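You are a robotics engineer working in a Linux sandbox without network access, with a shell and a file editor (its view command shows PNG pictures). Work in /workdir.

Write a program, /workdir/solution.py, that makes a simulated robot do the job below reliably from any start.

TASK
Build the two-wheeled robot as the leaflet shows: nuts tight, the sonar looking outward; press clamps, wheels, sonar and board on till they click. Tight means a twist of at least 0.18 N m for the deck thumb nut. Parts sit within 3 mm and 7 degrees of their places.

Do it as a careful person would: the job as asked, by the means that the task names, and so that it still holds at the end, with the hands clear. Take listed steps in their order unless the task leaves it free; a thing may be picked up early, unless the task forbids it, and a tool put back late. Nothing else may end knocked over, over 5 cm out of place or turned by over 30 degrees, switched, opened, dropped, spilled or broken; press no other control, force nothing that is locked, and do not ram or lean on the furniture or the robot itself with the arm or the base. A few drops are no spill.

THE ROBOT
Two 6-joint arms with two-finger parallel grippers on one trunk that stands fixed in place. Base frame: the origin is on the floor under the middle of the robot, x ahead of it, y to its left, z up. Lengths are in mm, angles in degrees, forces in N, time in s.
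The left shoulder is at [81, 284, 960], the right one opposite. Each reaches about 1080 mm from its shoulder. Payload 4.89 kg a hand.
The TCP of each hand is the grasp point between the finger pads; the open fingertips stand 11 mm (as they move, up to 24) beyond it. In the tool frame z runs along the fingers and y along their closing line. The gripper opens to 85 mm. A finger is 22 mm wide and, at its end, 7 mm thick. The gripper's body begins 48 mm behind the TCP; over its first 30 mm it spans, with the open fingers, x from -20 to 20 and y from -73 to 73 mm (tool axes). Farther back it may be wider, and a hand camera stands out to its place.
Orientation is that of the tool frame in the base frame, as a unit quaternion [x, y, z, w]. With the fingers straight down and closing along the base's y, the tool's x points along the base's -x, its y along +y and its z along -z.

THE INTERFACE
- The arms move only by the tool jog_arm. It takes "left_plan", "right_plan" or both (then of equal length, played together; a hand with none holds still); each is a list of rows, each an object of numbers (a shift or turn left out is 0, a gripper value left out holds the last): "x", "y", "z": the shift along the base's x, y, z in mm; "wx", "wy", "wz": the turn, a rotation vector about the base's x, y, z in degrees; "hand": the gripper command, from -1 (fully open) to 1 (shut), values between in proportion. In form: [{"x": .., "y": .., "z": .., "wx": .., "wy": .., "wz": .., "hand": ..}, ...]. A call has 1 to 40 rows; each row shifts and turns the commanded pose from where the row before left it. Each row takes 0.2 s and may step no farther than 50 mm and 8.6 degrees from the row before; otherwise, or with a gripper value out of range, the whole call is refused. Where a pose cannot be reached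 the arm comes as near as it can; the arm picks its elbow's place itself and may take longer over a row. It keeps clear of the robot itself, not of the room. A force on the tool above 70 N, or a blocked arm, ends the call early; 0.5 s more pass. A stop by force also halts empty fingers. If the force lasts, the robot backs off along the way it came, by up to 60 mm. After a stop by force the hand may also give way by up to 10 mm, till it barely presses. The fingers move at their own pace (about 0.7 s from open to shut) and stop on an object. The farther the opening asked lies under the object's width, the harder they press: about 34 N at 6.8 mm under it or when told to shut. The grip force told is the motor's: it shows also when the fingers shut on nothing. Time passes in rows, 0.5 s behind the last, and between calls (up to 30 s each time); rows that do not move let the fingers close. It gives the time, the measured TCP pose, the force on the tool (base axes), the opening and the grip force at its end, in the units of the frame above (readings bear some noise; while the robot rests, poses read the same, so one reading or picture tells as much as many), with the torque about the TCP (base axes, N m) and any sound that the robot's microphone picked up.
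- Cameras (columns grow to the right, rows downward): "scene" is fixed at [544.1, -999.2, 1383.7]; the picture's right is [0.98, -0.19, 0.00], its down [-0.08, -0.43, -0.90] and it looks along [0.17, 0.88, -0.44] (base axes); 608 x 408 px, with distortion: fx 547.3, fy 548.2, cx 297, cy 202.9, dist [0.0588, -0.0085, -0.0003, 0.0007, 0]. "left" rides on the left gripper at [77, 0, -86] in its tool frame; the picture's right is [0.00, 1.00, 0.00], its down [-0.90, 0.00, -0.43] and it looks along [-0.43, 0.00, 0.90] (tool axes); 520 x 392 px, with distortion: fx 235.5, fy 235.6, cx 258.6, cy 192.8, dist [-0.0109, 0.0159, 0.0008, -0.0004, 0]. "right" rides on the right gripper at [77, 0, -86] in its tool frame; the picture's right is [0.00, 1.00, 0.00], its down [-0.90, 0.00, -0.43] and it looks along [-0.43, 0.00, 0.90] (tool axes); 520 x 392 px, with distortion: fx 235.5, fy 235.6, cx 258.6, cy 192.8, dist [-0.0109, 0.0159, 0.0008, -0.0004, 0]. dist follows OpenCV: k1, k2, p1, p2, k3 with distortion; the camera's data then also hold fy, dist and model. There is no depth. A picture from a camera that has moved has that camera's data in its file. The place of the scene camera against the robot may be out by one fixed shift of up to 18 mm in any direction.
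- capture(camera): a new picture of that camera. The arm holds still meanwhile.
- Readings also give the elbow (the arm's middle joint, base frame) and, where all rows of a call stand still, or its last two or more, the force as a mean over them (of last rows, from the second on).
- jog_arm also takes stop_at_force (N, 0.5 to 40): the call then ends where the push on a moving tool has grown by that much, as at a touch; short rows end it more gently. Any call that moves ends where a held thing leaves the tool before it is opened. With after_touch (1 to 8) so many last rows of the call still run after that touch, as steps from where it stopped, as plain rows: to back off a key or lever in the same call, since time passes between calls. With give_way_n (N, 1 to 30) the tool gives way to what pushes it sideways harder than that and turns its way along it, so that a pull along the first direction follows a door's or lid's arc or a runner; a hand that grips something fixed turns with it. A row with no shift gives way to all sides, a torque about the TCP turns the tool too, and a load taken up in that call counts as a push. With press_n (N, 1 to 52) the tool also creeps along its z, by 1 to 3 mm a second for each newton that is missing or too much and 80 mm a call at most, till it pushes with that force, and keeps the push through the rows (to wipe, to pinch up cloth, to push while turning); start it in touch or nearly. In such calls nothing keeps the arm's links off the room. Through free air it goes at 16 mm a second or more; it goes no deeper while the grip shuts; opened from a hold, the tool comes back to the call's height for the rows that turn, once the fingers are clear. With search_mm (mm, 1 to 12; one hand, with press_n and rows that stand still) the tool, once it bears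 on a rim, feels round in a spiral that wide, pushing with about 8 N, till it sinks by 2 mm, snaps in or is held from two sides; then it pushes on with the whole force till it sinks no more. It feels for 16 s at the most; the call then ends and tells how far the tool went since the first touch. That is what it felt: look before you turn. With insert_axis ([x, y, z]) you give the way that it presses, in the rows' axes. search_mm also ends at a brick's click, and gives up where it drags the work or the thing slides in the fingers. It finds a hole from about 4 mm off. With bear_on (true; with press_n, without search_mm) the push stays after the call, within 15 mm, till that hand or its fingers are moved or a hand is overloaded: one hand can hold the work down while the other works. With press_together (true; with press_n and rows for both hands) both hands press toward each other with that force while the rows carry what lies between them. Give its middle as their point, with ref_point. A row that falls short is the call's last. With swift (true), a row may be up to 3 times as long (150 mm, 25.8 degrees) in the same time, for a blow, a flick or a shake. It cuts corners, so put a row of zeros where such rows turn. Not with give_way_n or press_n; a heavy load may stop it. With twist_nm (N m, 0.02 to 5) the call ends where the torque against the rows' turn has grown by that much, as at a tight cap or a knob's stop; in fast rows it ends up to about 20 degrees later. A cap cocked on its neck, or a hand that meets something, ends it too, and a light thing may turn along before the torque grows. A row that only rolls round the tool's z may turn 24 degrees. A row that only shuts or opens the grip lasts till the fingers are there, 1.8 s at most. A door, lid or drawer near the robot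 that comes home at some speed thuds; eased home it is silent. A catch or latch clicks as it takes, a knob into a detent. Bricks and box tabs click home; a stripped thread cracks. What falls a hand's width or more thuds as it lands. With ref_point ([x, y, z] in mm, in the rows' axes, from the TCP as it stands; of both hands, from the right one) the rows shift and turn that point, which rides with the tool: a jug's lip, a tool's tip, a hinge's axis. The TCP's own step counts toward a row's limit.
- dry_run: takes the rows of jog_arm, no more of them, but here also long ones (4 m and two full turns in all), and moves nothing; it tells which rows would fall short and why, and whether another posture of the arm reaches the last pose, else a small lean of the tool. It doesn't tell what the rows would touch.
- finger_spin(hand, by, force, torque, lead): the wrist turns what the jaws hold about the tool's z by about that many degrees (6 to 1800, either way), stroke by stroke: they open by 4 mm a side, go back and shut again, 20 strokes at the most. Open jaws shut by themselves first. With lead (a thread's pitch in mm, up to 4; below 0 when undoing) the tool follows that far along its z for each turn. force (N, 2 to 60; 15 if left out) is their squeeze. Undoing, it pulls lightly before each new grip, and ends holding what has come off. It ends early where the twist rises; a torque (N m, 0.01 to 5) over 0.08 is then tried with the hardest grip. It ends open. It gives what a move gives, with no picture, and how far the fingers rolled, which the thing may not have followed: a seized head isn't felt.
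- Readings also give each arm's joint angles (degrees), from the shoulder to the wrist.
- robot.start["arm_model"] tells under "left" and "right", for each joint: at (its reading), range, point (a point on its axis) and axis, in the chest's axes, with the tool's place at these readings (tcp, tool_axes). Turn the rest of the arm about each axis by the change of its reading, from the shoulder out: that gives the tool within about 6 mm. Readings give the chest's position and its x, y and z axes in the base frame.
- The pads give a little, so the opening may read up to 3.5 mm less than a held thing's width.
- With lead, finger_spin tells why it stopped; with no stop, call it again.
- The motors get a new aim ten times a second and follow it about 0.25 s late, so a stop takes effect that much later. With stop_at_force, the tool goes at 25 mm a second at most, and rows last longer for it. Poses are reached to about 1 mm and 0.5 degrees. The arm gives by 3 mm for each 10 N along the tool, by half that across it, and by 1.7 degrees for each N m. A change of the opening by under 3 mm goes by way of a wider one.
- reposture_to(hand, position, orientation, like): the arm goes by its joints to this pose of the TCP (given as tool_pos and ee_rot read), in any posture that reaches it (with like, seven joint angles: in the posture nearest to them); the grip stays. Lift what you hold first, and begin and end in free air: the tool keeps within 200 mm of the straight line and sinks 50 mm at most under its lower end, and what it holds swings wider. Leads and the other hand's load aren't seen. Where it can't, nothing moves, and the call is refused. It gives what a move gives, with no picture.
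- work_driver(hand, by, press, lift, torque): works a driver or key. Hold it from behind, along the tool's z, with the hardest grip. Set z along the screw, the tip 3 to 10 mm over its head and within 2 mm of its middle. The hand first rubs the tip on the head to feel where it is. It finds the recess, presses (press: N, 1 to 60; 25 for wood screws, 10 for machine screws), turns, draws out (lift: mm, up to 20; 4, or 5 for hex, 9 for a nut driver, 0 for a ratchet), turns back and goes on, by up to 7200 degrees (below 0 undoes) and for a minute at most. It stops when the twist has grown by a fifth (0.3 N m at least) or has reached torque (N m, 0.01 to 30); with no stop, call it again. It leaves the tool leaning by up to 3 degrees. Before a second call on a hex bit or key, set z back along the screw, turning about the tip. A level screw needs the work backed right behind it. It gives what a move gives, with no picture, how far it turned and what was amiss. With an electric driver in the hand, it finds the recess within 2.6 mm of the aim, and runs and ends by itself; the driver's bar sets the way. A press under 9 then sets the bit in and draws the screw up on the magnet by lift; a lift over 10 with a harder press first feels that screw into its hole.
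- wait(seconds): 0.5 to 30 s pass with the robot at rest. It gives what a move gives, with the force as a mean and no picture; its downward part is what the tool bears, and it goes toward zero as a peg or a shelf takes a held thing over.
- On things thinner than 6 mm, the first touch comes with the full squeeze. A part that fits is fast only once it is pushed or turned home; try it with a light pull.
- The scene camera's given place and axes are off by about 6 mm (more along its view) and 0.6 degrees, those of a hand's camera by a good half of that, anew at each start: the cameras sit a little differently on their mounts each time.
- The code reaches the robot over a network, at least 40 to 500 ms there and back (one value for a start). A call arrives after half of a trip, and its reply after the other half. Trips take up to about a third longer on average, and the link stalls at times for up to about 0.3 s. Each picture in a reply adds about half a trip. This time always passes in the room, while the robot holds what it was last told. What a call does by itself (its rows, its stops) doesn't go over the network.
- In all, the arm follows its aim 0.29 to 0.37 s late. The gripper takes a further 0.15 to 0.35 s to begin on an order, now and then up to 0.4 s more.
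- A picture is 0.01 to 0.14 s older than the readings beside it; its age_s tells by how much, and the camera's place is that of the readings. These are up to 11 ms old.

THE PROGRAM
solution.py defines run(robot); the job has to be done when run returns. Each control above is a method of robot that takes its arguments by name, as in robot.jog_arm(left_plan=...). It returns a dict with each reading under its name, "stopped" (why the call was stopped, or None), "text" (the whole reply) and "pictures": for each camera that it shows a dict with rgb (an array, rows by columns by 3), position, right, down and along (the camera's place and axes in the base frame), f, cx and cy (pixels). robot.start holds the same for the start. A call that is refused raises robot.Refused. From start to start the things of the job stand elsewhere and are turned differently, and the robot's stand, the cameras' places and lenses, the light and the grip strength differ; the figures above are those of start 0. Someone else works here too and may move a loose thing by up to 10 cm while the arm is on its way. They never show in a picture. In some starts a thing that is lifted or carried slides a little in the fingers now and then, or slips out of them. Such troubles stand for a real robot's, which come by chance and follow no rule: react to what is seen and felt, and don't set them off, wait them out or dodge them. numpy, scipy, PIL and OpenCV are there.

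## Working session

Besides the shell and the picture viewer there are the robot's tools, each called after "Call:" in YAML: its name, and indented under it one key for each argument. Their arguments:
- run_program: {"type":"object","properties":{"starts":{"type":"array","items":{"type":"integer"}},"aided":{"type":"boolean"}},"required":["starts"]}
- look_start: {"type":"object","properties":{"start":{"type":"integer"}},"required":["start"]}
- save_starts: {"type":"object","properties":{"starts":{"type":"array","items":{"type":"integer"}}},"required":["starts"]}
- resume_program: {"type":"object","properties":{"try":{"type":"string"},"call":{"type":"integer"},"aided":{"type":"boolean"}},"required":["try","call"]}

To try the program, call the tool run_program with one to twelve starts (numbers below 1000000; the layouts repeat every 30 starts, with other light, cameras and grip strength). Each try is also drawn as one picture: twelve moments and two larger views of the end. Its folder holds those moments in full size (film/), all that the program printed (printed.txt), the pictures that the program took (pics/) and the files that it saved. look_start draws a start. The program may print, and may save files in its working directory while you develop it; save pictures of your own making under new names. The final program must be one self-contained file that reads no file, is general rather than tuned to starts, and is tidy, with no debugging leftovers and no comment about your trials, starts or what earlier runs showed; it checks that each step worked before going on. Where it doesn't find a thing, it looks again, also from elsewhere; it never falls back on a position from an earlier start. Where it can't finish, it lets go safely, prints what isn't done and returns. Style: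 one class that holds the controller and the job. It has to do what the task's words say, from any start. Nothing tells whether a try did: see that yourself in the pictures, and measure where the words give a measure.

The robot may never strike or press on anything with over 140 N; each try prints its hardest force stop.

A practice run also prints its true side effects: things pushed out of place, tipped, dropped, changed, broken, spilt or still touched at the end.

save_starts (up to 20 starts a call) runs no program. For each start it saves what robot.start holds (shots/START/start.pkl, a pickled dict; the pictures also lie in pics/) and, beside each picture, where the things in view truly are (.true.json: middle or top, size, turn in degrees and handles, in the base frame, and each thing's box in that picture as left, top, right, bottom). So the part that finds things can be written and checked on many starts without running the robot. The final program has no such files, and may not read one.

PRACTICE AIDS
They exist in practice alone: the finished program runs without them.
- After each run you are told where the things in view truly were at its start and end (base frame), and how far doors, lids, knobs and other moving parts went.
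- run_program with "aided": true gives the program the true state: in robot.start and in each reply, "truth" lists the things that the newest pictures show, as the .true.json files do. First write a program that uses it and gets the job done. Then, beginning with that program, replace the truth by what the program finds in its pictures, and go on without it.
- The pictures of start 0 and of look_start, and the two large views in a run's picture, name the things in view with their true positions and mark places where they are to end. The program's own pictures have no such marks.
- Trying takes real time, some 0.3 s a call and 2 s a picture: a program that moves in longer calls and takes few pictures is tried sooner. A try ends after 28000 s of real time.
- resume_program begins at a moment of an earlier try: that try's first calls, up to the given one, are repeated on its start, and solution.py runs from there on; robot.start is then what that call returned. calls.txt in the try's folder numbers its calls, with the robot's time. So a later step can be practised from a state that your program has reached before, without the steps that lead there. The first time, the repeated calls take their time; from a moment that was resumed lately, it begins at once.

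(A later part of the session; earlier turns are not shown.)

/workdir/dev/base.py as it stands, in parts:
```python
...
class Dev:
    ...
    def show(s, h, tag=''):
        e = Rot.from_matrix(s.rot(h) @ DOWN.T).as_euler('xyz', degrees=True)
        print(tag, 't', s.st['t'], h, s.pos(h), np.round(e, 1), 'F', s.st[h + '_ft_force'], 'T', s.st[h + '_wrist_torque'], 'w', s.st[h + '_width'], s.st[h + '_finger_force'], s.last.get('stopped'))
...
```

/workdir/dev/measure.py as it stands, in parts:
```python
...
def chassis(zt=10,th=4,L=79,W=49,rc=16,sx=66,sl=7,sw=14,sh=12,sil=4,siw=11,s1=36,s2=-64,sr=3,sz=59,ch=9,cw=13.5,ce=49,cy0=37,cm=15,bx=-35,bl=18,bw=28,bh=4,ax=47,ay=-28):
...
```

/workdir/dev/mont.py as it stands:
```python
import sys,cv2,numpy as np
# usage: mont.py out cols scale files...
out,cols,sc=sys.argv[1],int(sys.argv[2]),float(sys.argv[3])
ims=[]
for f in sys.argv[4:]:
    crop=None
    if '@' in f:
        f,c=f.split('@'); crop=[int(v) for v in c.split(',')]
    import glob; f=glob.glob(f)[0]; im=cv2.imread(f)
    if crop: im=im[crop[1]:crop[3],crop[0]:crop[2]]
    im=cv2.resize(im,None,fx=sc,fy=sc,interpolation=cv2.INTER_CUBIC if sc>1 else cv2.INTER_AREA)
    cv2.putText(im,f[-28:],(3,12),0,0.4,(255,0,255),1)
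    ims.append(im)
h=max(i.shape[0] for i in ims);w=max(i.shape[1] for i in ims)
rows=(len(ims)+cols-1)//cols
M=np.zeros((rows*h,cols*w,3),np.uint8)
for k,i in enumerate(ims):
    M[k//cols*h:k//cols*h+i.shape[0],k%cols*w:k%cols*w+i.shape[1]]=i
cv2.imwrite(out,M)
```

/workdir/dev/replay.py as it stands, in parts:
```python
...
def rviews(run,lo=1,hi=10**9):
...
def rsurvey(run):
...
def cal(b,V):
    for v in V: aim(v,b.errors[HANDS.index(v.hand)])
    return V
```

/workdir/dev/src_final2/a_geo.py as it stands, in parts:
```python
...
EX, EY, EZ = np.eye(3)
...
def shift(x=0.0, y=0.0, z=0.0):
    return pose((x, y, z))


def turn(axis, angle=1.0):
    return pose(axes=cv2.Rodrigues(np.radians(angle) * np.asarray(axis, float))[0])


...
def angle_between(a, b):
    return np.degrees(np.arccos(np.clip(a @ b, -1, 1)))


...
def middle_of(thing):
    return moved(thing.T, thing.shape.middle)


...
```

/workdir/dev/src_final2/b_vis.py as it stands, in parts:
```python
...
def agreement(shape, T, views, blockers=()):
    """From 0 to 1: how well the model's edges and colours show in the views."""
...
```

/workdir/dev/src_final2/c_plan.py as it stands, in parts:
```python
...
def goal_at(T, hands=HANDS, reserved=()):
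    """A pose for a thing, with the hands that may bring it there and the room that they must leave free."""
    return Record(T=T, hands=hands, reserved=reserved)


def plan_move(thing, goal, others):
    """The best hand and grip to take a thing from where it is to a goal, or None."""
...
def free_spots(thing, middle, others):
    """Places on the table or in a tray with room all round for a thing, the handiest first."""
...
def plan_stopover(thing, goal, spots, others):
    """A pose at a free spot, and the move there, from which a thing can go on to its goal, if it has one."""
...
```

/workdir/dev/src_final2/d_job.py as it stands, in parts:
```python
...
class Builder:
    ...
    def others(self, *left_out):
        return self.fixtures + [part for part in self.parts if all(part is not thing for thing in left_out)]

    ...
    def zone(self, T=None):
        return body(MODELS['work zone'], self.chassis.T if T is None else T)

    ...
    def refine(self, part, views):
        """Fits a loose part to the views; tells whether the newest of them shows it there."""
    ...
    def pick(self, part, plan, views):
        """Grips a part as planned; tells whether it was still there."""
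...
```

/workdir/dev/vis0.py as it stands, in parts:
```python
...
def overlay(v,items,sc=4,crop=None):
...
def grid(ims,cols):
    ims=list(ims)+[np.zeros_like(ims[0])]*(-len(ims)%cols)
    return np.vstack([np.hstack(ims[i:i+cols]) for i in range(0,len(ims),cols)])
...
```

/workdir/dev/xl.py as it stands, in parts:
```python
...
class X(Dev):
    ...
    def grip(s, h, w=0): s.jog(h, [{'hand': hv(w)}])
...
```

Call:
run_program:
  starts: [2011,2010,2013,2015,2019,2024,2025,2029]
  aided: false

```text
start 2011: the program ran to its end; ended at 2024 s after 692 calls; force stops 0; side effects: none; picture: runs/038_start2011/film.png
truly, at the start (base frame, mm): robot chassis middle [729.0, -119.0, 770.0], turned -90.0 degrees; drive motor middle [625.0, 98.0, 754.0], turned -96.0 degrees; deck pillar middle [774.0, 314.0, 756.0], turned 65.0 degrees; drive motor middle [625.0, -258.0, 754.0], turned -87.0 degrees; deck pillar middle [588.0, -461.0, 756.0], turned 126.0 degrees; battery pack middle [528.0, 171.0, 750.0], turned 88.0 degrees; top deck middle [563.0, -44.0, 746.0], turned 48.0 degrees; motor clamp middle [684.0, 205.0, 758.0], turned -134.0 degrees; motor clamp middle [700.0, -375.0, 758.0], turned 130.0 degrees; drive wheel middle [625.0, 215.0, 770.0], turned 72.0 degrees; drive wheel middle [625.0, -375.0, 770.0], turned 69.0 degrees; deck thumb nut middle [594.0, 175.0, 751.0], turned 90.0 degrees; deck thumb nut middle [739.0, -437.0, 747.0], turned -155.0 degrees; control board middle [923.0, -387.0, 749.0], turned -6.0 degrees; sonar head middle [534.0, -318.0, 747.0], turned -90.0 degrees; second robot tray middle [690.0, -305.0, 747.0], turned -90.0 degrees
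truly, at the end (base frame, mm): robot chassis middle [613.0, -84.0, 770.0], turned -91.0 degrees; drive motor middle [613.0, -52.0, 766.0], turned 45.0 degrees; deck pillar middle [677.0, -84.0, 768.0], turned 56.0 degrees; drive motor middle [613.0, -116.0, 766.0], turned 91.0 degrees; deck pillar middle [577.0, -83.0, 768.0], turned 144.0 degrees; battery pack middle [648.0, -84.0, 762.0], turned 89.0 degrees; top deck middle [626.0, -85.0, 790.0], turned 88.0 degrees; motor clamp middle [613.0, -58.0, 767.0], turned 89.0 degrees; motor clamp middle [613.0, -110.0, 767.0], turned -91.0 degrees; drive wheel middle [612.0, -26.0, 766.0], turned 8.0 degrees; drive wheel middle [612.0, -142.0, 766.0], turned 4.0 degrees; deck thumb nut middle [577.0, -84.0, 796.0], turned 29.0 degrees; deck thumb nut middle [677.0, -85.0, 796.0], turned -42.0 degrees; control board middle [626.0, -85.0, 800.0], turned -91.0 degrees; sonar head middle [540.0, -84.0, 769.0], turned -91.0 degrees; second robot tray middle [690.0, -305.0, 747.0], turned -90.0 degrees
A nut withstood 0.25 N m.
A nut withstood 0.25 N m.

start 2010: the program ran to its end; ended at 1674 s after 665 calls; force stops 0; side effects: none; picture: runs/038_start2010/film.png
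truly, at the start (base frame, mm): robot chassis middle [830.0, 98.0, 770.0], turned -74.0 degrees; drive motor middle [725.0, 248.0, 754.0], turned -92.0 degrees; deck pillar middle [636.0, 279.0, 756.0], turned -103.0 degrees; drive motor middle [736.0, -126.0, 754.0], turned -89.0 degrees; deck pillar middle [830.0, -162.0, 760.0], turned -138.0 degrees; battery pack middle [694.0, 61.0, 750.0], turned 169.0 degrees; top deck middle [835.0, 423.0, 755.0], turned 161.0 degrees; motor clamp middle [633.0, 195.0, 754.0], turned 140.0 degrees; motor clamp middle [629.0, -164.0, 754.0], turned -113.0 degrees; drive wheel middle [725.0, 365.0, 770.0], turned 71.0 degrees; drive wheel middle [734.0, -243.0, 770.0], turned 68.0 degrees; deck thumb nut middle [695.0, 426.0, 747.0], turned -143.0 degrees; deck thumb nut middle [665.0, 5.0, 747.0], turned 107.0 degrees; control board middle [895.0, -241.0, 753.0], turned -10.0 degrees; sonar head middle [694.0, -163.0, 751.0], turned 87.0 degrees; second robot tray middle [800.0, -174.0, 747.0], turned -91.0 degrees
truly, at the end (base frame, mm): robot chassis middle [687.0, 63.0, 770.0], turned -93.0 degrees; drive motor middle [688.0, 95.0, 766.0], turned 85.0 degrees; deck pillar middle [651.0, 64.0, 768.0], turned -104.0 degrees; drive motor middle [685.0, 31.0, 766.0], turned 87.0 degrees; deck pillar middle [750.0, 60.0, 768.0], turned -144.0 degrees; battery pack middle [721.0, 61.0, 762.0], turned 88.0 degrees; top deck middle [701.0, 62.0, 790.0], turned 88.0 degrees; motor clamp middle [688.0, 89.0, 767.0], turned 87.0 degrees; drive wheel middle [689.0, 121.0, 766.0], turned 176.0 degrees; drive wheel middle [683.0, 5.0, 766.0], turned 144.0 degrees; deck thumb nut middle [651.0, 65.0, 796.0], turned 86.0 degrees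; deck thumb nut middle [750.0, 60.0, 796.0], turned 100.0 degrees; control board middle [701.0, 62.0, 800.0], turned -92.0 degrees; sonar head middle [614.0, 66.0, 770.0], turned -93.0 degrees; first robot tray middle [790.0, 295.0, 747.0], turned -90.0 degrees
A nut withstood 0.25 N m.
A nut withstood 0.25 N m.

start 2013: the program ran to its end; ended at 1518 s after 631 calls; force stops 0; side effects: none; picture: runs/038_start2013/film.png
truly, at the start (base frame, mm): robot chassis middle [739.0, 58.0, 770.0], turned -87.0 degrees; drive motor middle [725.0, 248.0, 754.0], turned -91.0 degrees; deck pillar middle [1003.0, 339.0, 756.0], turned 54.0 degrees; drive motor middle [725.0, -108.0, 754.0], turned -88.0 degrees; deck pillar middle [697.0, -304.0, 756.0], turned 51.0 degrees; battery pack middle [821.0, 156.0, 750.0], turned -21.0 degrees; top deck middle [860.0, 315.0, 758.0], turned 0.0 degrees; motor clamp middle [735.0, 456.0, 754.0], turned 120.0 degrees; motor clamp middle [631.0, -35.0, 754.0], turned 143.0 degrees; drive wheel middle [725.0, 365.0, 770.0], turned 70.0 degrees; drive wheel middle [725.0, -225.0, 770.0], turned 69.0 degrees; deck thumb nut middle [898.0, 123.0, 747.0], turned 91.0 degrees; deck thumb nut middle [822.0, -83.0, 751.0], turned 83.0 degrees; control board middle [819.0, -362.0, 749.0], turned 116.0 degrees; sonar head middle [917.0, -291.0, 747.0], turned -148.0 degrees; first robot tray middle [790.0, 295.0, 747.0], turned -90.0 degrees
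truly, at the end (base frame, mm): robot chassis middle [676.0, 82.0, 770.0], turned -90.0 degrees; drive motor middle [676.0, 114.0, 766.0], turned 89.0 degrees; deck pillar middle [741.0, 82.0, 768.0], turned 55.0 degrees; drive motor middle [676.0, 50.0, 766.0], turned 90.0 degrees; battery pack middle [712.0, 82.0, 762.0], turned -90.0 degrees; top deck middle [690.0, 82.0, 790.0], turned -91.0 degrees; motor clamp middle [676.0, 108.0, 767.0], turned 89.0 degrees; drive wheel middle [677.0, 140.0, 766.0], turned 8.0 degrees; drive wheel middle [676.0, 24.0, 766.0], turned 122.0 degrees; deck thumb nut middle [740.0, 81.0, 796.0], turned 46.0 degrees; deck thumb nut middle [640.0, 82.0, 796.0], turned 138.0 degrees; control board middle [690.0, 82.0, 800.0], turned 89.0 degrees; sonar head middle [604.0, 82.0, 770.0], turned -90.0 degrees; first robot tray middle [790.0, 295.0, 747.0], turned -90.0 degrees
Setback: the nut slipped out of the fingers.
A nut withstood 0.25 N m.
A nut withstood 0.25 N m.

start 2015: the program ran to its end; ended at 1540 s after 622 calls; force stops 0; side effects: none; picture: runs/038_start2015/film.png
truly, at the start (base frame, mm): robot chassis middle [870.0, 20.0, 770.0], turned -90.0 degrees; drive motor middle [775.0, 198.0, 754.0], turned -93.0 degrees; deck pillar middle [978.0, 220.0, 756.0], turned -179.0 degrees; drive motor middle [775.0, -158.0, 754.0], turned -87.0 degrees; deck pillar middle [932.0, -223.0, 760.0], turned -67.0 degrees; battery pack middle [740.0, -41.0, 750.0], turned 141.0 degrees; top deck middle [821.0, 420.0, 746.0], turned -42.0 degrees; motor clamp middle [976.0, 36.0, 754.0], turned 11.0 degrees; motor clamp middle [888.0, -320.0, 756.0], turned 14.0 degrees; drive wheel middle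 [775.0, 315.0, 770.0], turned 71.0 degrees; drive wheel middle [775.0, -275.0, 770.0], turned 69.0 degrees; deck thumb nut middle [706.0, 364.0, 747.0], turned -54.0 degrees; deck thumb nut middle [817.0, -226.0, 751.0], turned 175.0 degrees; control board middle [780.0, -345.0, 751.0], turned -44.0 degrees; sonar head middle [706.0, -391.0, 747.0], turned -77.0 degrees; second robot tray middle [840.0, -205.0, 747.0], turned -90.0 degrees
truly, at the end (base frame, mm): robot chassis middle [727.0, 19.0, 770.0], turned -90.0 degrees; deck pillar middle [791.0, 20.0, 768.0], turned -172.0 degrees; deck pillar middle [691.0, 19.0, 768.0], turned -54.0 degrees; battery pack middle [762.0, 20.0, 762.0], turned 90.0 degrees; top deck middle [742.0, 19.0, 790.0], turned -90.0 degrees; motor clamp middle [727.0, 45.0, 767.0], turned -90.0 degrees; drive wheel middle [726.0, 77.0, 766.0], turned 175.0 degrees; drive wheel middle [727.0, -39.0, 766.0], turned 3.0 degrees; deck thumb nut middle [691.0, 19.0, 796.0], turned -65.0 degrees; deck thumb nut middle [791.0, 19.0, 796.0], turned -157.0 degrees; control board middle [742.0, 19.0, 800.0], turned -90.0 degrees; sonar head middle [655.0, 18.0, 771.0], turned -90.0 degrees
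Setback: the chassis slipped out of the fingers.
A nut withstood 0.25 N m.
A nut withstood 0.25 N m.

start 2019: the program ran to its end; ended at 2079 s after 893 calls; force stops 0; side effects: none; picture: runs/038_start2019/film.png
truly, at the start (base frame, mm): robot chassis middle [812.0, -72.0, 770.0], turned 158.0 degrees; drive motor middle [675.0, 98.0, 754.0], turned -93.0 degrees; deck pillar middle [652.0, -140.0, 756.0], turned -2.0 degrees; drive motor middle [675.0, -258.0, 754.0], turned -89.0 degrees; deck pillar middle [579.0, -64.0, 756.0], turned 100.0 degrees; battery pack middle [932.0, 155.0, 750.0], turned -171.0 degrees; top deck middle [754.0, 281.0, 754.0], turned -176.0 degrees; motor clamp middle [718.0, 179.0, 758.0], turned -174.0 degrees; motor clamp middle [679.0, -189.0, 756.0], turned 3.0 degrees; drive wheel middle [675.0, 215.0, 770.0], turned 71.0 degrees; drive wheel middle [675.0, -375.0, 770.0], turned 69.0 degrees; deck thumb nut middle [654.0, 305.0, 747.0], turned -57.0 degrees; deck thumb nut middle [776.0, -345.0, 751.0], turned 61.0 degrees; control board middle [817.0, -504.0, 749.0], turned 58.0 degrees; sonar head middle [848.0, -294.0, 751.0], turned -65.0 degrees; second robot tray middle [740.0, -305.0, 747.0], turned -90.0 degrees
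truly, at the end (base frame, mm): robot chassis middle [690.0, -67.0, 770.0], turned -92.0 degrees; drive motor middle [692.0, -35.0, 766.0], turned 88.0 degrees; deck pillar middle [754.0, -69.0, 768.0], turned -13.0 degrees; drive motor middle [689.0, -99.0, 766.0], turned 89.0 degrees; deck pillar middle [654.0, -66.0, 768.0], turned 66.0 degrees; battery pack middle [725.0, -68.0, 762.0], turned -92.0 degrees; top deck middle [704.0, -67.0, 790.0], turned -92.0 degrees; motor clamp middle [691.0, -41.0, 767.0], turned 88.0 degrees; motor clamp middle [689.0, -93.0, 767.0], turned 88.0 degrees; drive wheel middle [693.0, -9.0, 766.0], turned 169.0 degrees; drive wheel middle [689.0, -125.0, 766.0], turned 18.0 degrees; deck thumb nut middle [654.0, -66.0, 796.0], turned -98.0 degrees; deck thumb nut middle [754.0, -69.0, 796.0], turned 74.0 degrees; control board middle [704.0, -67.0, 800.0], turned 88.0 degrees; sonar head middle [618.0, -65.0, 771.0], turned -93.0 degrees; second robot tray middle [740.0, -305.0, 747.0], turned -90.0 degrees
Setback: the nut is not tight on the deck.
A nut withstood 0.25 N m.
A nut withstood 0.25 N m.

start 2024: the program ran to its end; ended at 1731 s after 638 calls; force stops 0; side effects: none; picture: runs/038_start2024/film.png
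truly, at the start (base frame, mm): robot chassis middle [838.0, 58.0, 770.0], turned -89.0 degrees; drive motor middle [725.0, 198.0, 754.0], turned -92.0 degrees; deck pillar middle [634.0, -85.0, 756.0], turned 13.0 degrees; drive motor middle [725.0, -158.0, 754.0], turned -88.0 degrees; deck pillar middle [724.0, -25.0, 756.0], turned 104.0 degrees; battery pack middle [630.0, 222.0, 750.0], turned 68.0 degrees; top deck middle [815.0, 277.0, 755.0], turned 21.0 degrees; motor clamp middle [636.0, 160.0, 754.0], turned -159.0 degrees; motor clamp middle [677.0, -53.0, 754.0], turned 27.0 degrees; drive wheel middle [725.0, 315.0, 770.0], turned 71.0 degrees; drive wheel middle [725.0, -275.0, 770.0], turned 69.0 degrees; deck thumb nut middle [632.0, 8.0, 747.0], turned -176.0 degrees; deck thumb nut middle [827.0, -111.0, 751.0], turned 111.0 degrees; control board middle [836.0, -399.0, 749.0], turned 139.0 degrees; sonar head middle [737.0, -88.0, 749.0], turned 177.0 degrees; first robot tray middle [790.0, 245.0, 747.0], turned -90.0 degrees
truly, at the end (base frame, mm): robot chassis middle [678.0, 30.0, 770.0], turned -89.0 degrees; drive motor middle [678.0, 63.0, 766.0], turned 44.0 degrees; deck pillar middle [641.0, 30.0, 768.0], turned 5.0 degrees; drive motor middle [679.0, -2.0, 766.0], turned 52.0 degrees; deck pillar middle [742.0, 31.0, 768.0], turned 76.0 degrees; battery pack middle [713.0, 31.0, 762.0], turned 91.0 degrees; top deck middle [692.0, 30.0, 790.0], turned 90.0 degrees; motor clamp middle [678.0, 56.0, 767.0], turned 92.0 degrees; motor clamp middle [678.0, 4.0, 767.0], turned 90.0 degrees; drive wheel middle [678.0, 89.0, 766.0], turned 163.0 degrees; drive wheel middle [679.0, -28.0, 766.0], turned 37.0 degrees; deck thumb nut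 middle [642.0, 30.0, 796.0], turned 177.0 degrees; deck thumb nut middle [742.0, 31.0, 796.0], turned 44.0 degrees; control board middle [692.0, 30.0, 800.0], turned 91.0 degrees; sonar head middle [606.0, 29.0, 770.0], turned -90.0 degrees; first robot tray middle [790.0, 245.0, 747.0], turned -90.0 degrees
Setback: the fingers did not close on the part.
Setback: the fingers did not close on the part.
A nut withstood 0.25 N m.
A nut withstood 0.25 N m.

start 2025: the program ran to its end; ended at 1904 s after 787 calls; force stops 0; side effects: none; picture: runs/038_start2025/film.png
truly, at the start (base frame, mm): robot chassis middle [806.0, -108.0, 770.0], turned 79.0 degrees; drive motor middle [725.0, 98.0, 754.0], turned -95.0 degrees; deck pillar middle [922.0, -141.0, 756.0], turned -49.0 degrees; drive motor middle [744.0, -262.0, 754.0], turned -87.0 degrees; deck pillar middle [715.0, -316.0, 760.0], turned -170.0 degrees; battery pack middle [651.0, -14.0, 750.0], turned -6.0 degrees; top deck middle [647.0, 123.0, 754.0], turned 19.0 degrees; motor clamp middle [761.0, 315.0, 754.0], turned 5.0 degrees; motor clamp middle [648.0, -66.0, 754.0], turned -54.0 degrees; drive wheel middle [725.0, 215.0, 770.0], turned 71.0 degrees; drive wheel middle [743.0, -379.0, 770.0], turned 68.0 degrees; deck thumb nut middle [762.0, 22.0, 747.0], turned -90.0 degrees; deck thumb nut middle [799.0, -227.0, 751.0], turned 165.0 degrees; control board middle [638.0, -138.0, 749.0], turned 135.0 degrees; sonar head middle [635.0, -235.0, 747.0], turned -69.0 degrees; second robot tray middle [809.0, -309.0, 747.0], turned -90.0 degrees
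truly, at the end (base frame, mm): robot chassis middle [694.0, -81.0, 770.0], turned -92.0 degrees; deck pillar middle [758.0, -84.0, 768.0], turned -50.0 degrees; drive motor middle [692.0, -113.0, 766.0], turned 87.0 degrees; deck pillar middle [657.0, -81.0, 768.0], turned -177.0 degrees; battery pack middle [729.0, -83.0, 762.0], turned 88.0 degrees; top deck middle [707.0, -82.0, 790.0], turned 88.0 degrees; motor clamp middle [695.0, -55.0, 767.0], turned -92.0 degrees; motor clamp middle [693.0, -107.0, 767.0], turned 88.0 degrees; drive wheel middle [696.0, -23.0, 766.0], turned 143.0 degrees; drive wheel middle [691.0, -139.0, 766.0], turned 145.0 degrees; deck thumb nut middle [658.0, -80.0, 796.0], turned -167.0 degrees; deck thumb nut middle [758.0, -84.0, 796.0], turned 93.0 degrees; control board middle [707.0, -82.0, 800.0], turned 88.0 degrees; sonar head middle [621.0, -78.0, 770.0], turned -92.0 degrees; second robot tray middle [809.0, -309.0, 747.0], turned -90.0 degrees
Setback: the nut is not tight on the deck.
A nut withstood 0.25 N m.
A nut withstood 0.25 N m.

start 2029: the program ran to its end; ended at 1792 s after 653 calls; force stops 0; side effects: none; picture: runs/038_start2029/film.png
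truly, at the start (base frame, mm): robot chassis middle [842.0, 55.0, 770.0], turned -85.0 degrees; drive motor middle [775.0, 198.0, 754.0], turned -92.0 degrees; deck pillar middle [754.0, 265.0, 760.0], turned -107.0 degrees; drive motor middle [775.0, -158.0, 754.0], turned -87.0 degrees; deck pillar middle [975.0, -51.0, 756.0], turned 23.0 degrees; battery pack middle [816.0, 382.0, 750.0], turned -157.0 degrees; top deck middle [884.0, 259.0, 754.0], turned 98.0 degrees; motor clamp middle [707.0, -24.0, 754.0], turned -67.0 degrees; motor clamp middle [793.0, -337.0, 754.0], turned -13.0 degrees; drive wheel middle [775.0, 315.0, 770.0], turned 70.0 degrees; drive wheel middle [775.0, -275.0, 770.0], turned 68.0 degrees; deck thumb nut middle [729.0, 396.0, 747.0], turned 166.0 degrees; deck thumb nut middle [688.0, 24.0, 747.0], turned 86.0 degrees; control board middle [777.0, -92.0, 752.0], turned 96.0 degrees; sonar head middle [723.0, -399.0, 747.0], turned 54.0 degrees; first robot tray middle [840.0, 245.0, 747.0], turned -90.0 degrees
truly, at the end (base frame, mm): robot chassis middle [729.0, 31.0, 770.0], turned -89.0 degrees; drive motor middle [728.0, 63.0, 766.0], turned 88.0 degrees; deck pillar middle [693.0, 30.0, 768.0], turned -111.0 degrees; drive motor middle [730.0, -1.0, 766.0], turned 91.0 degrees; deck pillar middle [793.0, 33.0, 768.0], turned -9.0 degrees; battery pack middle [764.0, 32.0, 762.0], turned -89.0 degrees; top deck middle [744.0, 30.0, 790.0], turned 91.0 degrees; motor clamp middle [729.0, 57.0, 767.0], turned 90.0 degrees; drive wheel middle [728.0, 89.0, 766.0], turned 15.0 degrees; drive wheel middle [731.0, -27.0, 766.0], turned 16.0 degrees; deck thumb nut middle [793.0, 32.0, 796.0], turned 138.0 degrees; deck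 thumb nut middle [693.0, 30.0, 796.0], turned 87.0 degrees; control board middle [744.0, 30.0, 800.0], turned 91.0 degrees; sonar head middle [657.0, 29.0, 771.0], turned -88.0 degrees
Setback: the motor slipped out of the fingers.
Setback: the motor slipped out of the fingers.
Setback: the clamp slipped out of the fingers.
A nut withstood 0.25 N m.
A nut withstood 0.25 N m.
```

```bash
cd /workdir; for s in 2019 2025; do echo == $s; awk '{printf "%s:%s:%s ", $1, $2, ($4=="jog_arm"?"j":($4=="capture"?"C":($4=="finger_spin"?"SPIN":$4)))}' runs/038_start$s/calls.txt | tr ' ' '\n' | awk -F: '{d=$2-p;p=$2; if($3=="SPIN"||$3=="C"&&0) printf "%s:SPIN(%.0fs) ",$1,d; else if(d>7.5&&d<9.5&&seen) printf "%s:stroke? ",$1; if($3=="SPIN")seen=1}'; echo; ls runs/038_start$s/pics | grep png | sort -n | tail -42 | tr '\n' ' '; echo; done
```

```text
== 2019
614:SPIN(29s) 625:stroke? 630:stroke? 634:stroke? 638:stroke? 651:stroke? 655:stroke? 659:stroke? 663:stroke? 674:stroke? 678:stroke? 682:stroke? 686:stroke? 698:stroke? 702:stroke? 707:stroke? 711:stroke? 722:SPIN(7s) 724:SPIN(7s) 726:SPIN(7s) 764:SPIN(44s) 767:SPIN(28s) 835:SPIN(42s) 837:SPIN(43s) 839:SPIN(43s) 841:SPIN(38s) 
624_left.png 627_left.png 630_left.png 641_left.png 642_right.png 649_left.png 650_right.png 655_left.png 663_right.png 675_right.png 702_right.png 727_right.png 750_right.png 777_right.png 791_right.png 792_left.png 799_right.png 801_right.png 803_right.png 806_right.png 811_right.png 820_left.png 834_left.png 845_left.png 846_right.png 851_right.png 853_right.png 857_right.png 868_right.png 869_left.png 876_right.png 877_left.png 884_left.png 892_right.png 912_right.png 922_right.png 923_left.png 929_right.png 933_right.png 937_right.png 948_right.png 949_left.png 
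== 2025
533:SPIN(44s) 544:stroke? 548:stroke? 552:stroke? 556:stroke? 567:stroke? 571:stroke? 575:stroke? 590:stroke? 594:stroke? 598:stroke? 615:stroke? 619:stroke? 623:stroke? 627:stroke? 637:SPIN(7s) 639:SPIN(7s) 641:SPIN(7s) 666:SPIN(51s) 727:SPIN(43s) 729:SPIN(44s) 731:SPIN(44s) 733:SPIN(38s) 
553_right.png 561_right.png 562_left.png 568_right.png 569_left.png 575_left.png 582_right.png 594_right.png 618_right.png 642_right.png 668_right.png 691_right.png 704_right.png 705_left.png 710_right.png 712_right.png 715_right.png 721_left.png 733_left.png 742_left.png 743_right.png 748_right.png 750_right.png 753_right.png 763_right.png 764_left.png 770_right.png 771_left.png 778_left.png 784_right.png 801_right.png 810_right.png 811_left.png 818_right.png 820_right.png 823_right.png 832_right.png 833_left.png 837_right.png 838_left.png 842_right.png 843_left.png 
```

View /workdir/runs/038_start2019/film.png

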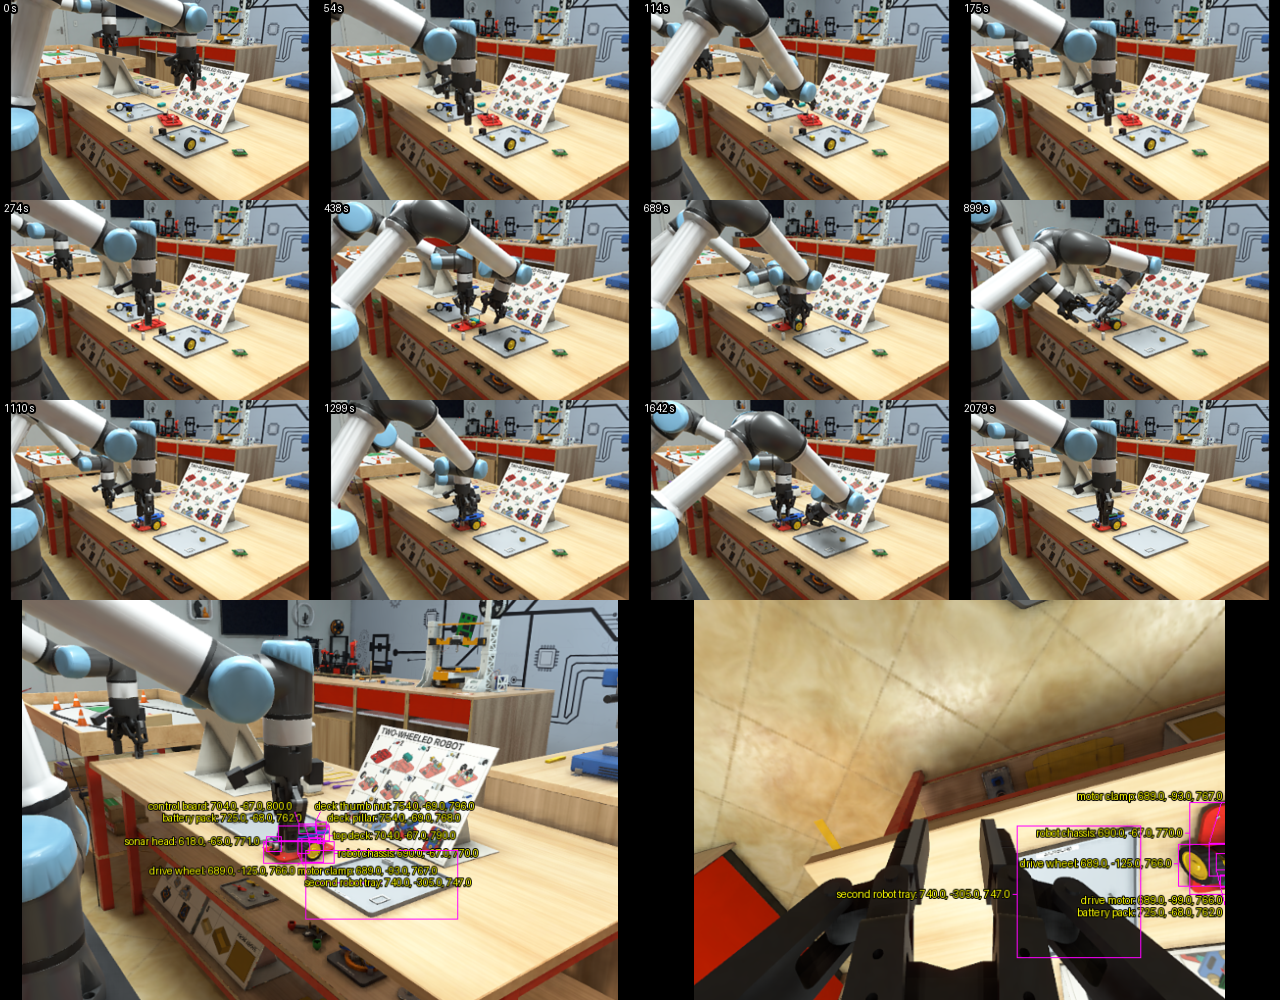

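```bash
cd /workdir && ls runs/038_start2024/pics | grep png | sort -n | awk -F_ '$1+0>100 && $1+0<330' | tr '\n' ' '; P=runs/038_start2024/pics; python dev/mont.py /tmp/m.png 6 0.5 $(ls $P | grep png | sort -n | awk -F_ '$1+0>100 && $1+0<300' | head -36 | sed "s|^|$P/|")
```

```text
101_left.png 106_right.png 118_right.png 121_right.png 124_right.png 138_left.png 140_left.png 144_left.png 156_left.png 158_left.png 161_left.png 163_left.png 166_left.png 175_left.png 176_right.png 182_left.png 183_right.png 187_right.png 190_right.png 193_right.png 202_right.png 203_left.png 208_right.png 209_left.png 213_left.png 215_left.png 218_left.png 228_left.png 229_right.png 234_left.png 235_right.png 240_right.png 242_right.png 245_right.png 255_right.png 256_left.png 260_right.png 261_left.png 269_left.png 271_left.png 274_left.png 283_left.png 284_right.png 292_right.png 294_right.png 297_right.png 307_right.png 308_left.png 312_left.png 316_right.png 317_left.png 327_left.png 329_left.png 
```

View /tmp/m.png

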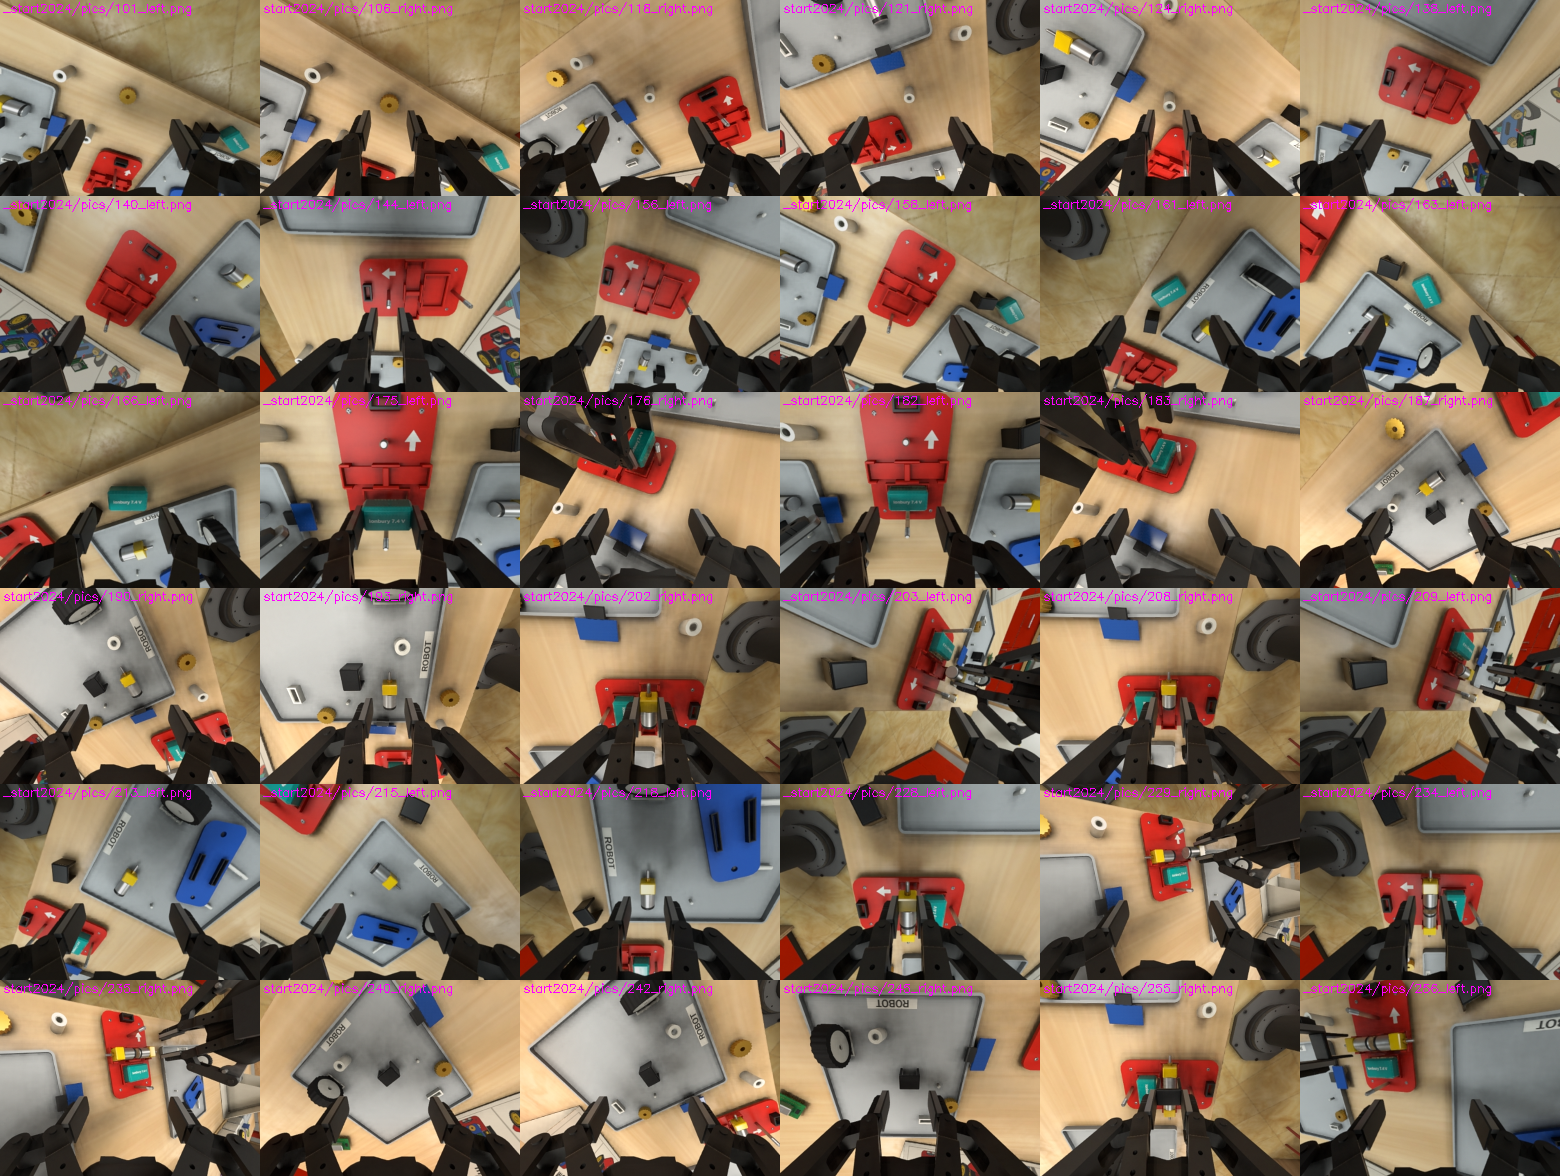

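```bash
cd /workdir && P=runs/038_start2024/pics; python dev/mont.py /tmp/m.png 6 0.5 $(ls $P | grep png | sort -n | awk -F_ '$1+0>345' | head -30 | sed "s|^|$P/|")
```

```text
(no output)
```

View /tmp/m.png

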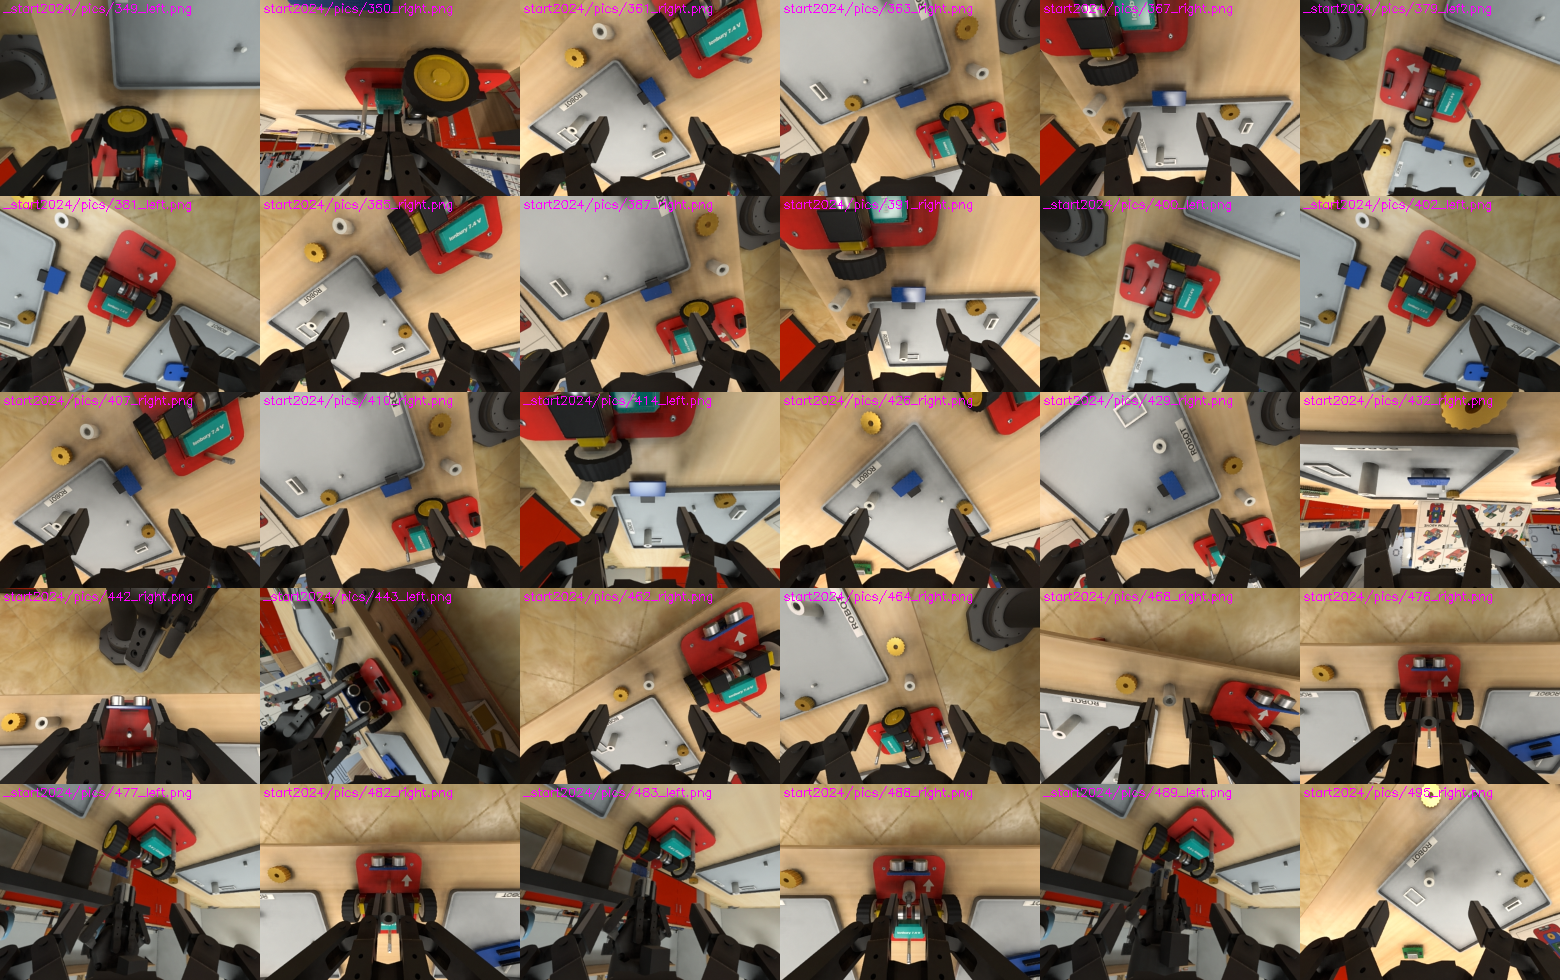

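```bash
cd /workdir && cat > /tmp/t.py <<'EOF'
exec(open('/workdir/dev/replay.py').read())
run='/workdir/runs/038_start2024'
b=rsurvey(run)
s=next(p for p in b.parts if p.kind.name=='sonar'); print('survey',show(s.T),middle_of(s))
b.parts=[b.chassis,s]; b.chassis.T=shift(678,30)@turn(EZ,181); b.work_place=b.chassis.T
V={v.n:v for v in cal(b,rviews(run,355,435))}
lean=lambda T: angle_between(T[:3,2],-EZ)
ims=[]
for a in ((361,363,367),(385,387,391),(407,410,414)):
    print(b.refine(s,[V[n] for n in a[:2]]),show(s.T),middle_of(s).round(1))
    p=plan_move(s,goal_at(b.chassis.T@b.steps[7].seat),b.others(s))
    if not p:
        print('stopover'); others=b.others(s); spot,p=plan_stopover(s,goal_at(b.chassis.T@b.steps[7].seat),list(itertools.islice(free_spots(s,b.middle,[*others,b.zone()]),12)),others)
    print(p.hand,p.grip.width,p.grip.cost,p.cost,lean(p.pick.T),show(p.grip.T), 'cam',show(V[a[2]].tool), show(shift(z=35)@p.pick.T))
    print(b.refine(s,[V[n] for n in a]),show(s.T),middle_of(s).round(1),[round(agreement(s.shape,s.T,[V[n]],b.others(s)),2) for n in a])
    ims+=[overlay(V[n],[s],4,(90,70)) for n in a]
cv2.imwrite('/tmp/m.png',grid(ims,3))
EOF
OMP_NUM_THREADS=1 python /tmp/t.py
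```

```text
survey ([737.14, -81.26, 12.24], [-177.5, 82.8, -90.3]) [736.84617574 -87.67345662   8.91448114]
True ([737.21, -81.22, 12.82], [-179.7, 80.4, -92.7]) [736.9 -87.8   9.8]
stopover
right 46 0.9 2.973898666987942 9.55168869218848 ([-22.24, 0.0, -0.0], [180.0, -90.0, 0.0]) cam ([737.63, -78.23, 69.2], [-179.9, 9.6, 87.0]) ([737.39, -77.53, 69.75], [179.9, 9.6, 87.0])
True ([737.39, -81.2, 12.69], [-178.6, 81.5, -91.5]) [737.1 -87.7   9.5] [np.float64(0.86), np.float64(0.77), np.float64(0.62)]
True ([727.7, -82.46, 12.43], [178.2, 80.3, -94.4]) [727.4 -89.    9.4]
stopover
right 46 0.9 2.9723113117352638 9.699275401098527 ([-22.24, 0.0, -0.0], [180.0, -90.0, 0.0]) cam ([728.54, -79.59, 68.38], [179.9, 9.9, 87.5]) ([727.99, -78.72, 69.35], [-179.7, 9.7, 87.5])
True ([727.78, -82.49, 12.54], [-177.8, 80.7, -90.5]) [727.5 -89.    9.4] [np.float64(0.87), np.float64(0.8), np.float64(0.65)]
True ([718.32, -83.83, 12.32], [179.9, 80.3, -92.3]) [718.1 -90.4   9.3]
stopover
right 35 1.8 3.585154343495522 9.674282722765154 ([-19.28, 0.0, -6.0], [90.0, 0.0, 90.0]) cam ([719.29, -76.86, 68.88], [-179.6, 19.9, 88.1]) ([718.22, -86.5, 67.33], [-170.3, -0.0, 177.9])
True ([718.33, -83.79, 12.93], [178.6, 82.0, -93.6]) [718.1 -90.2   9.7] [np.float64(0.88), np.float64(0.8), np.float64(0.4)]<sys>:0: UserWarning: Gimbal lock detected. Setting third angle to zero since it is not possible to uniquely determine all angles.
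```

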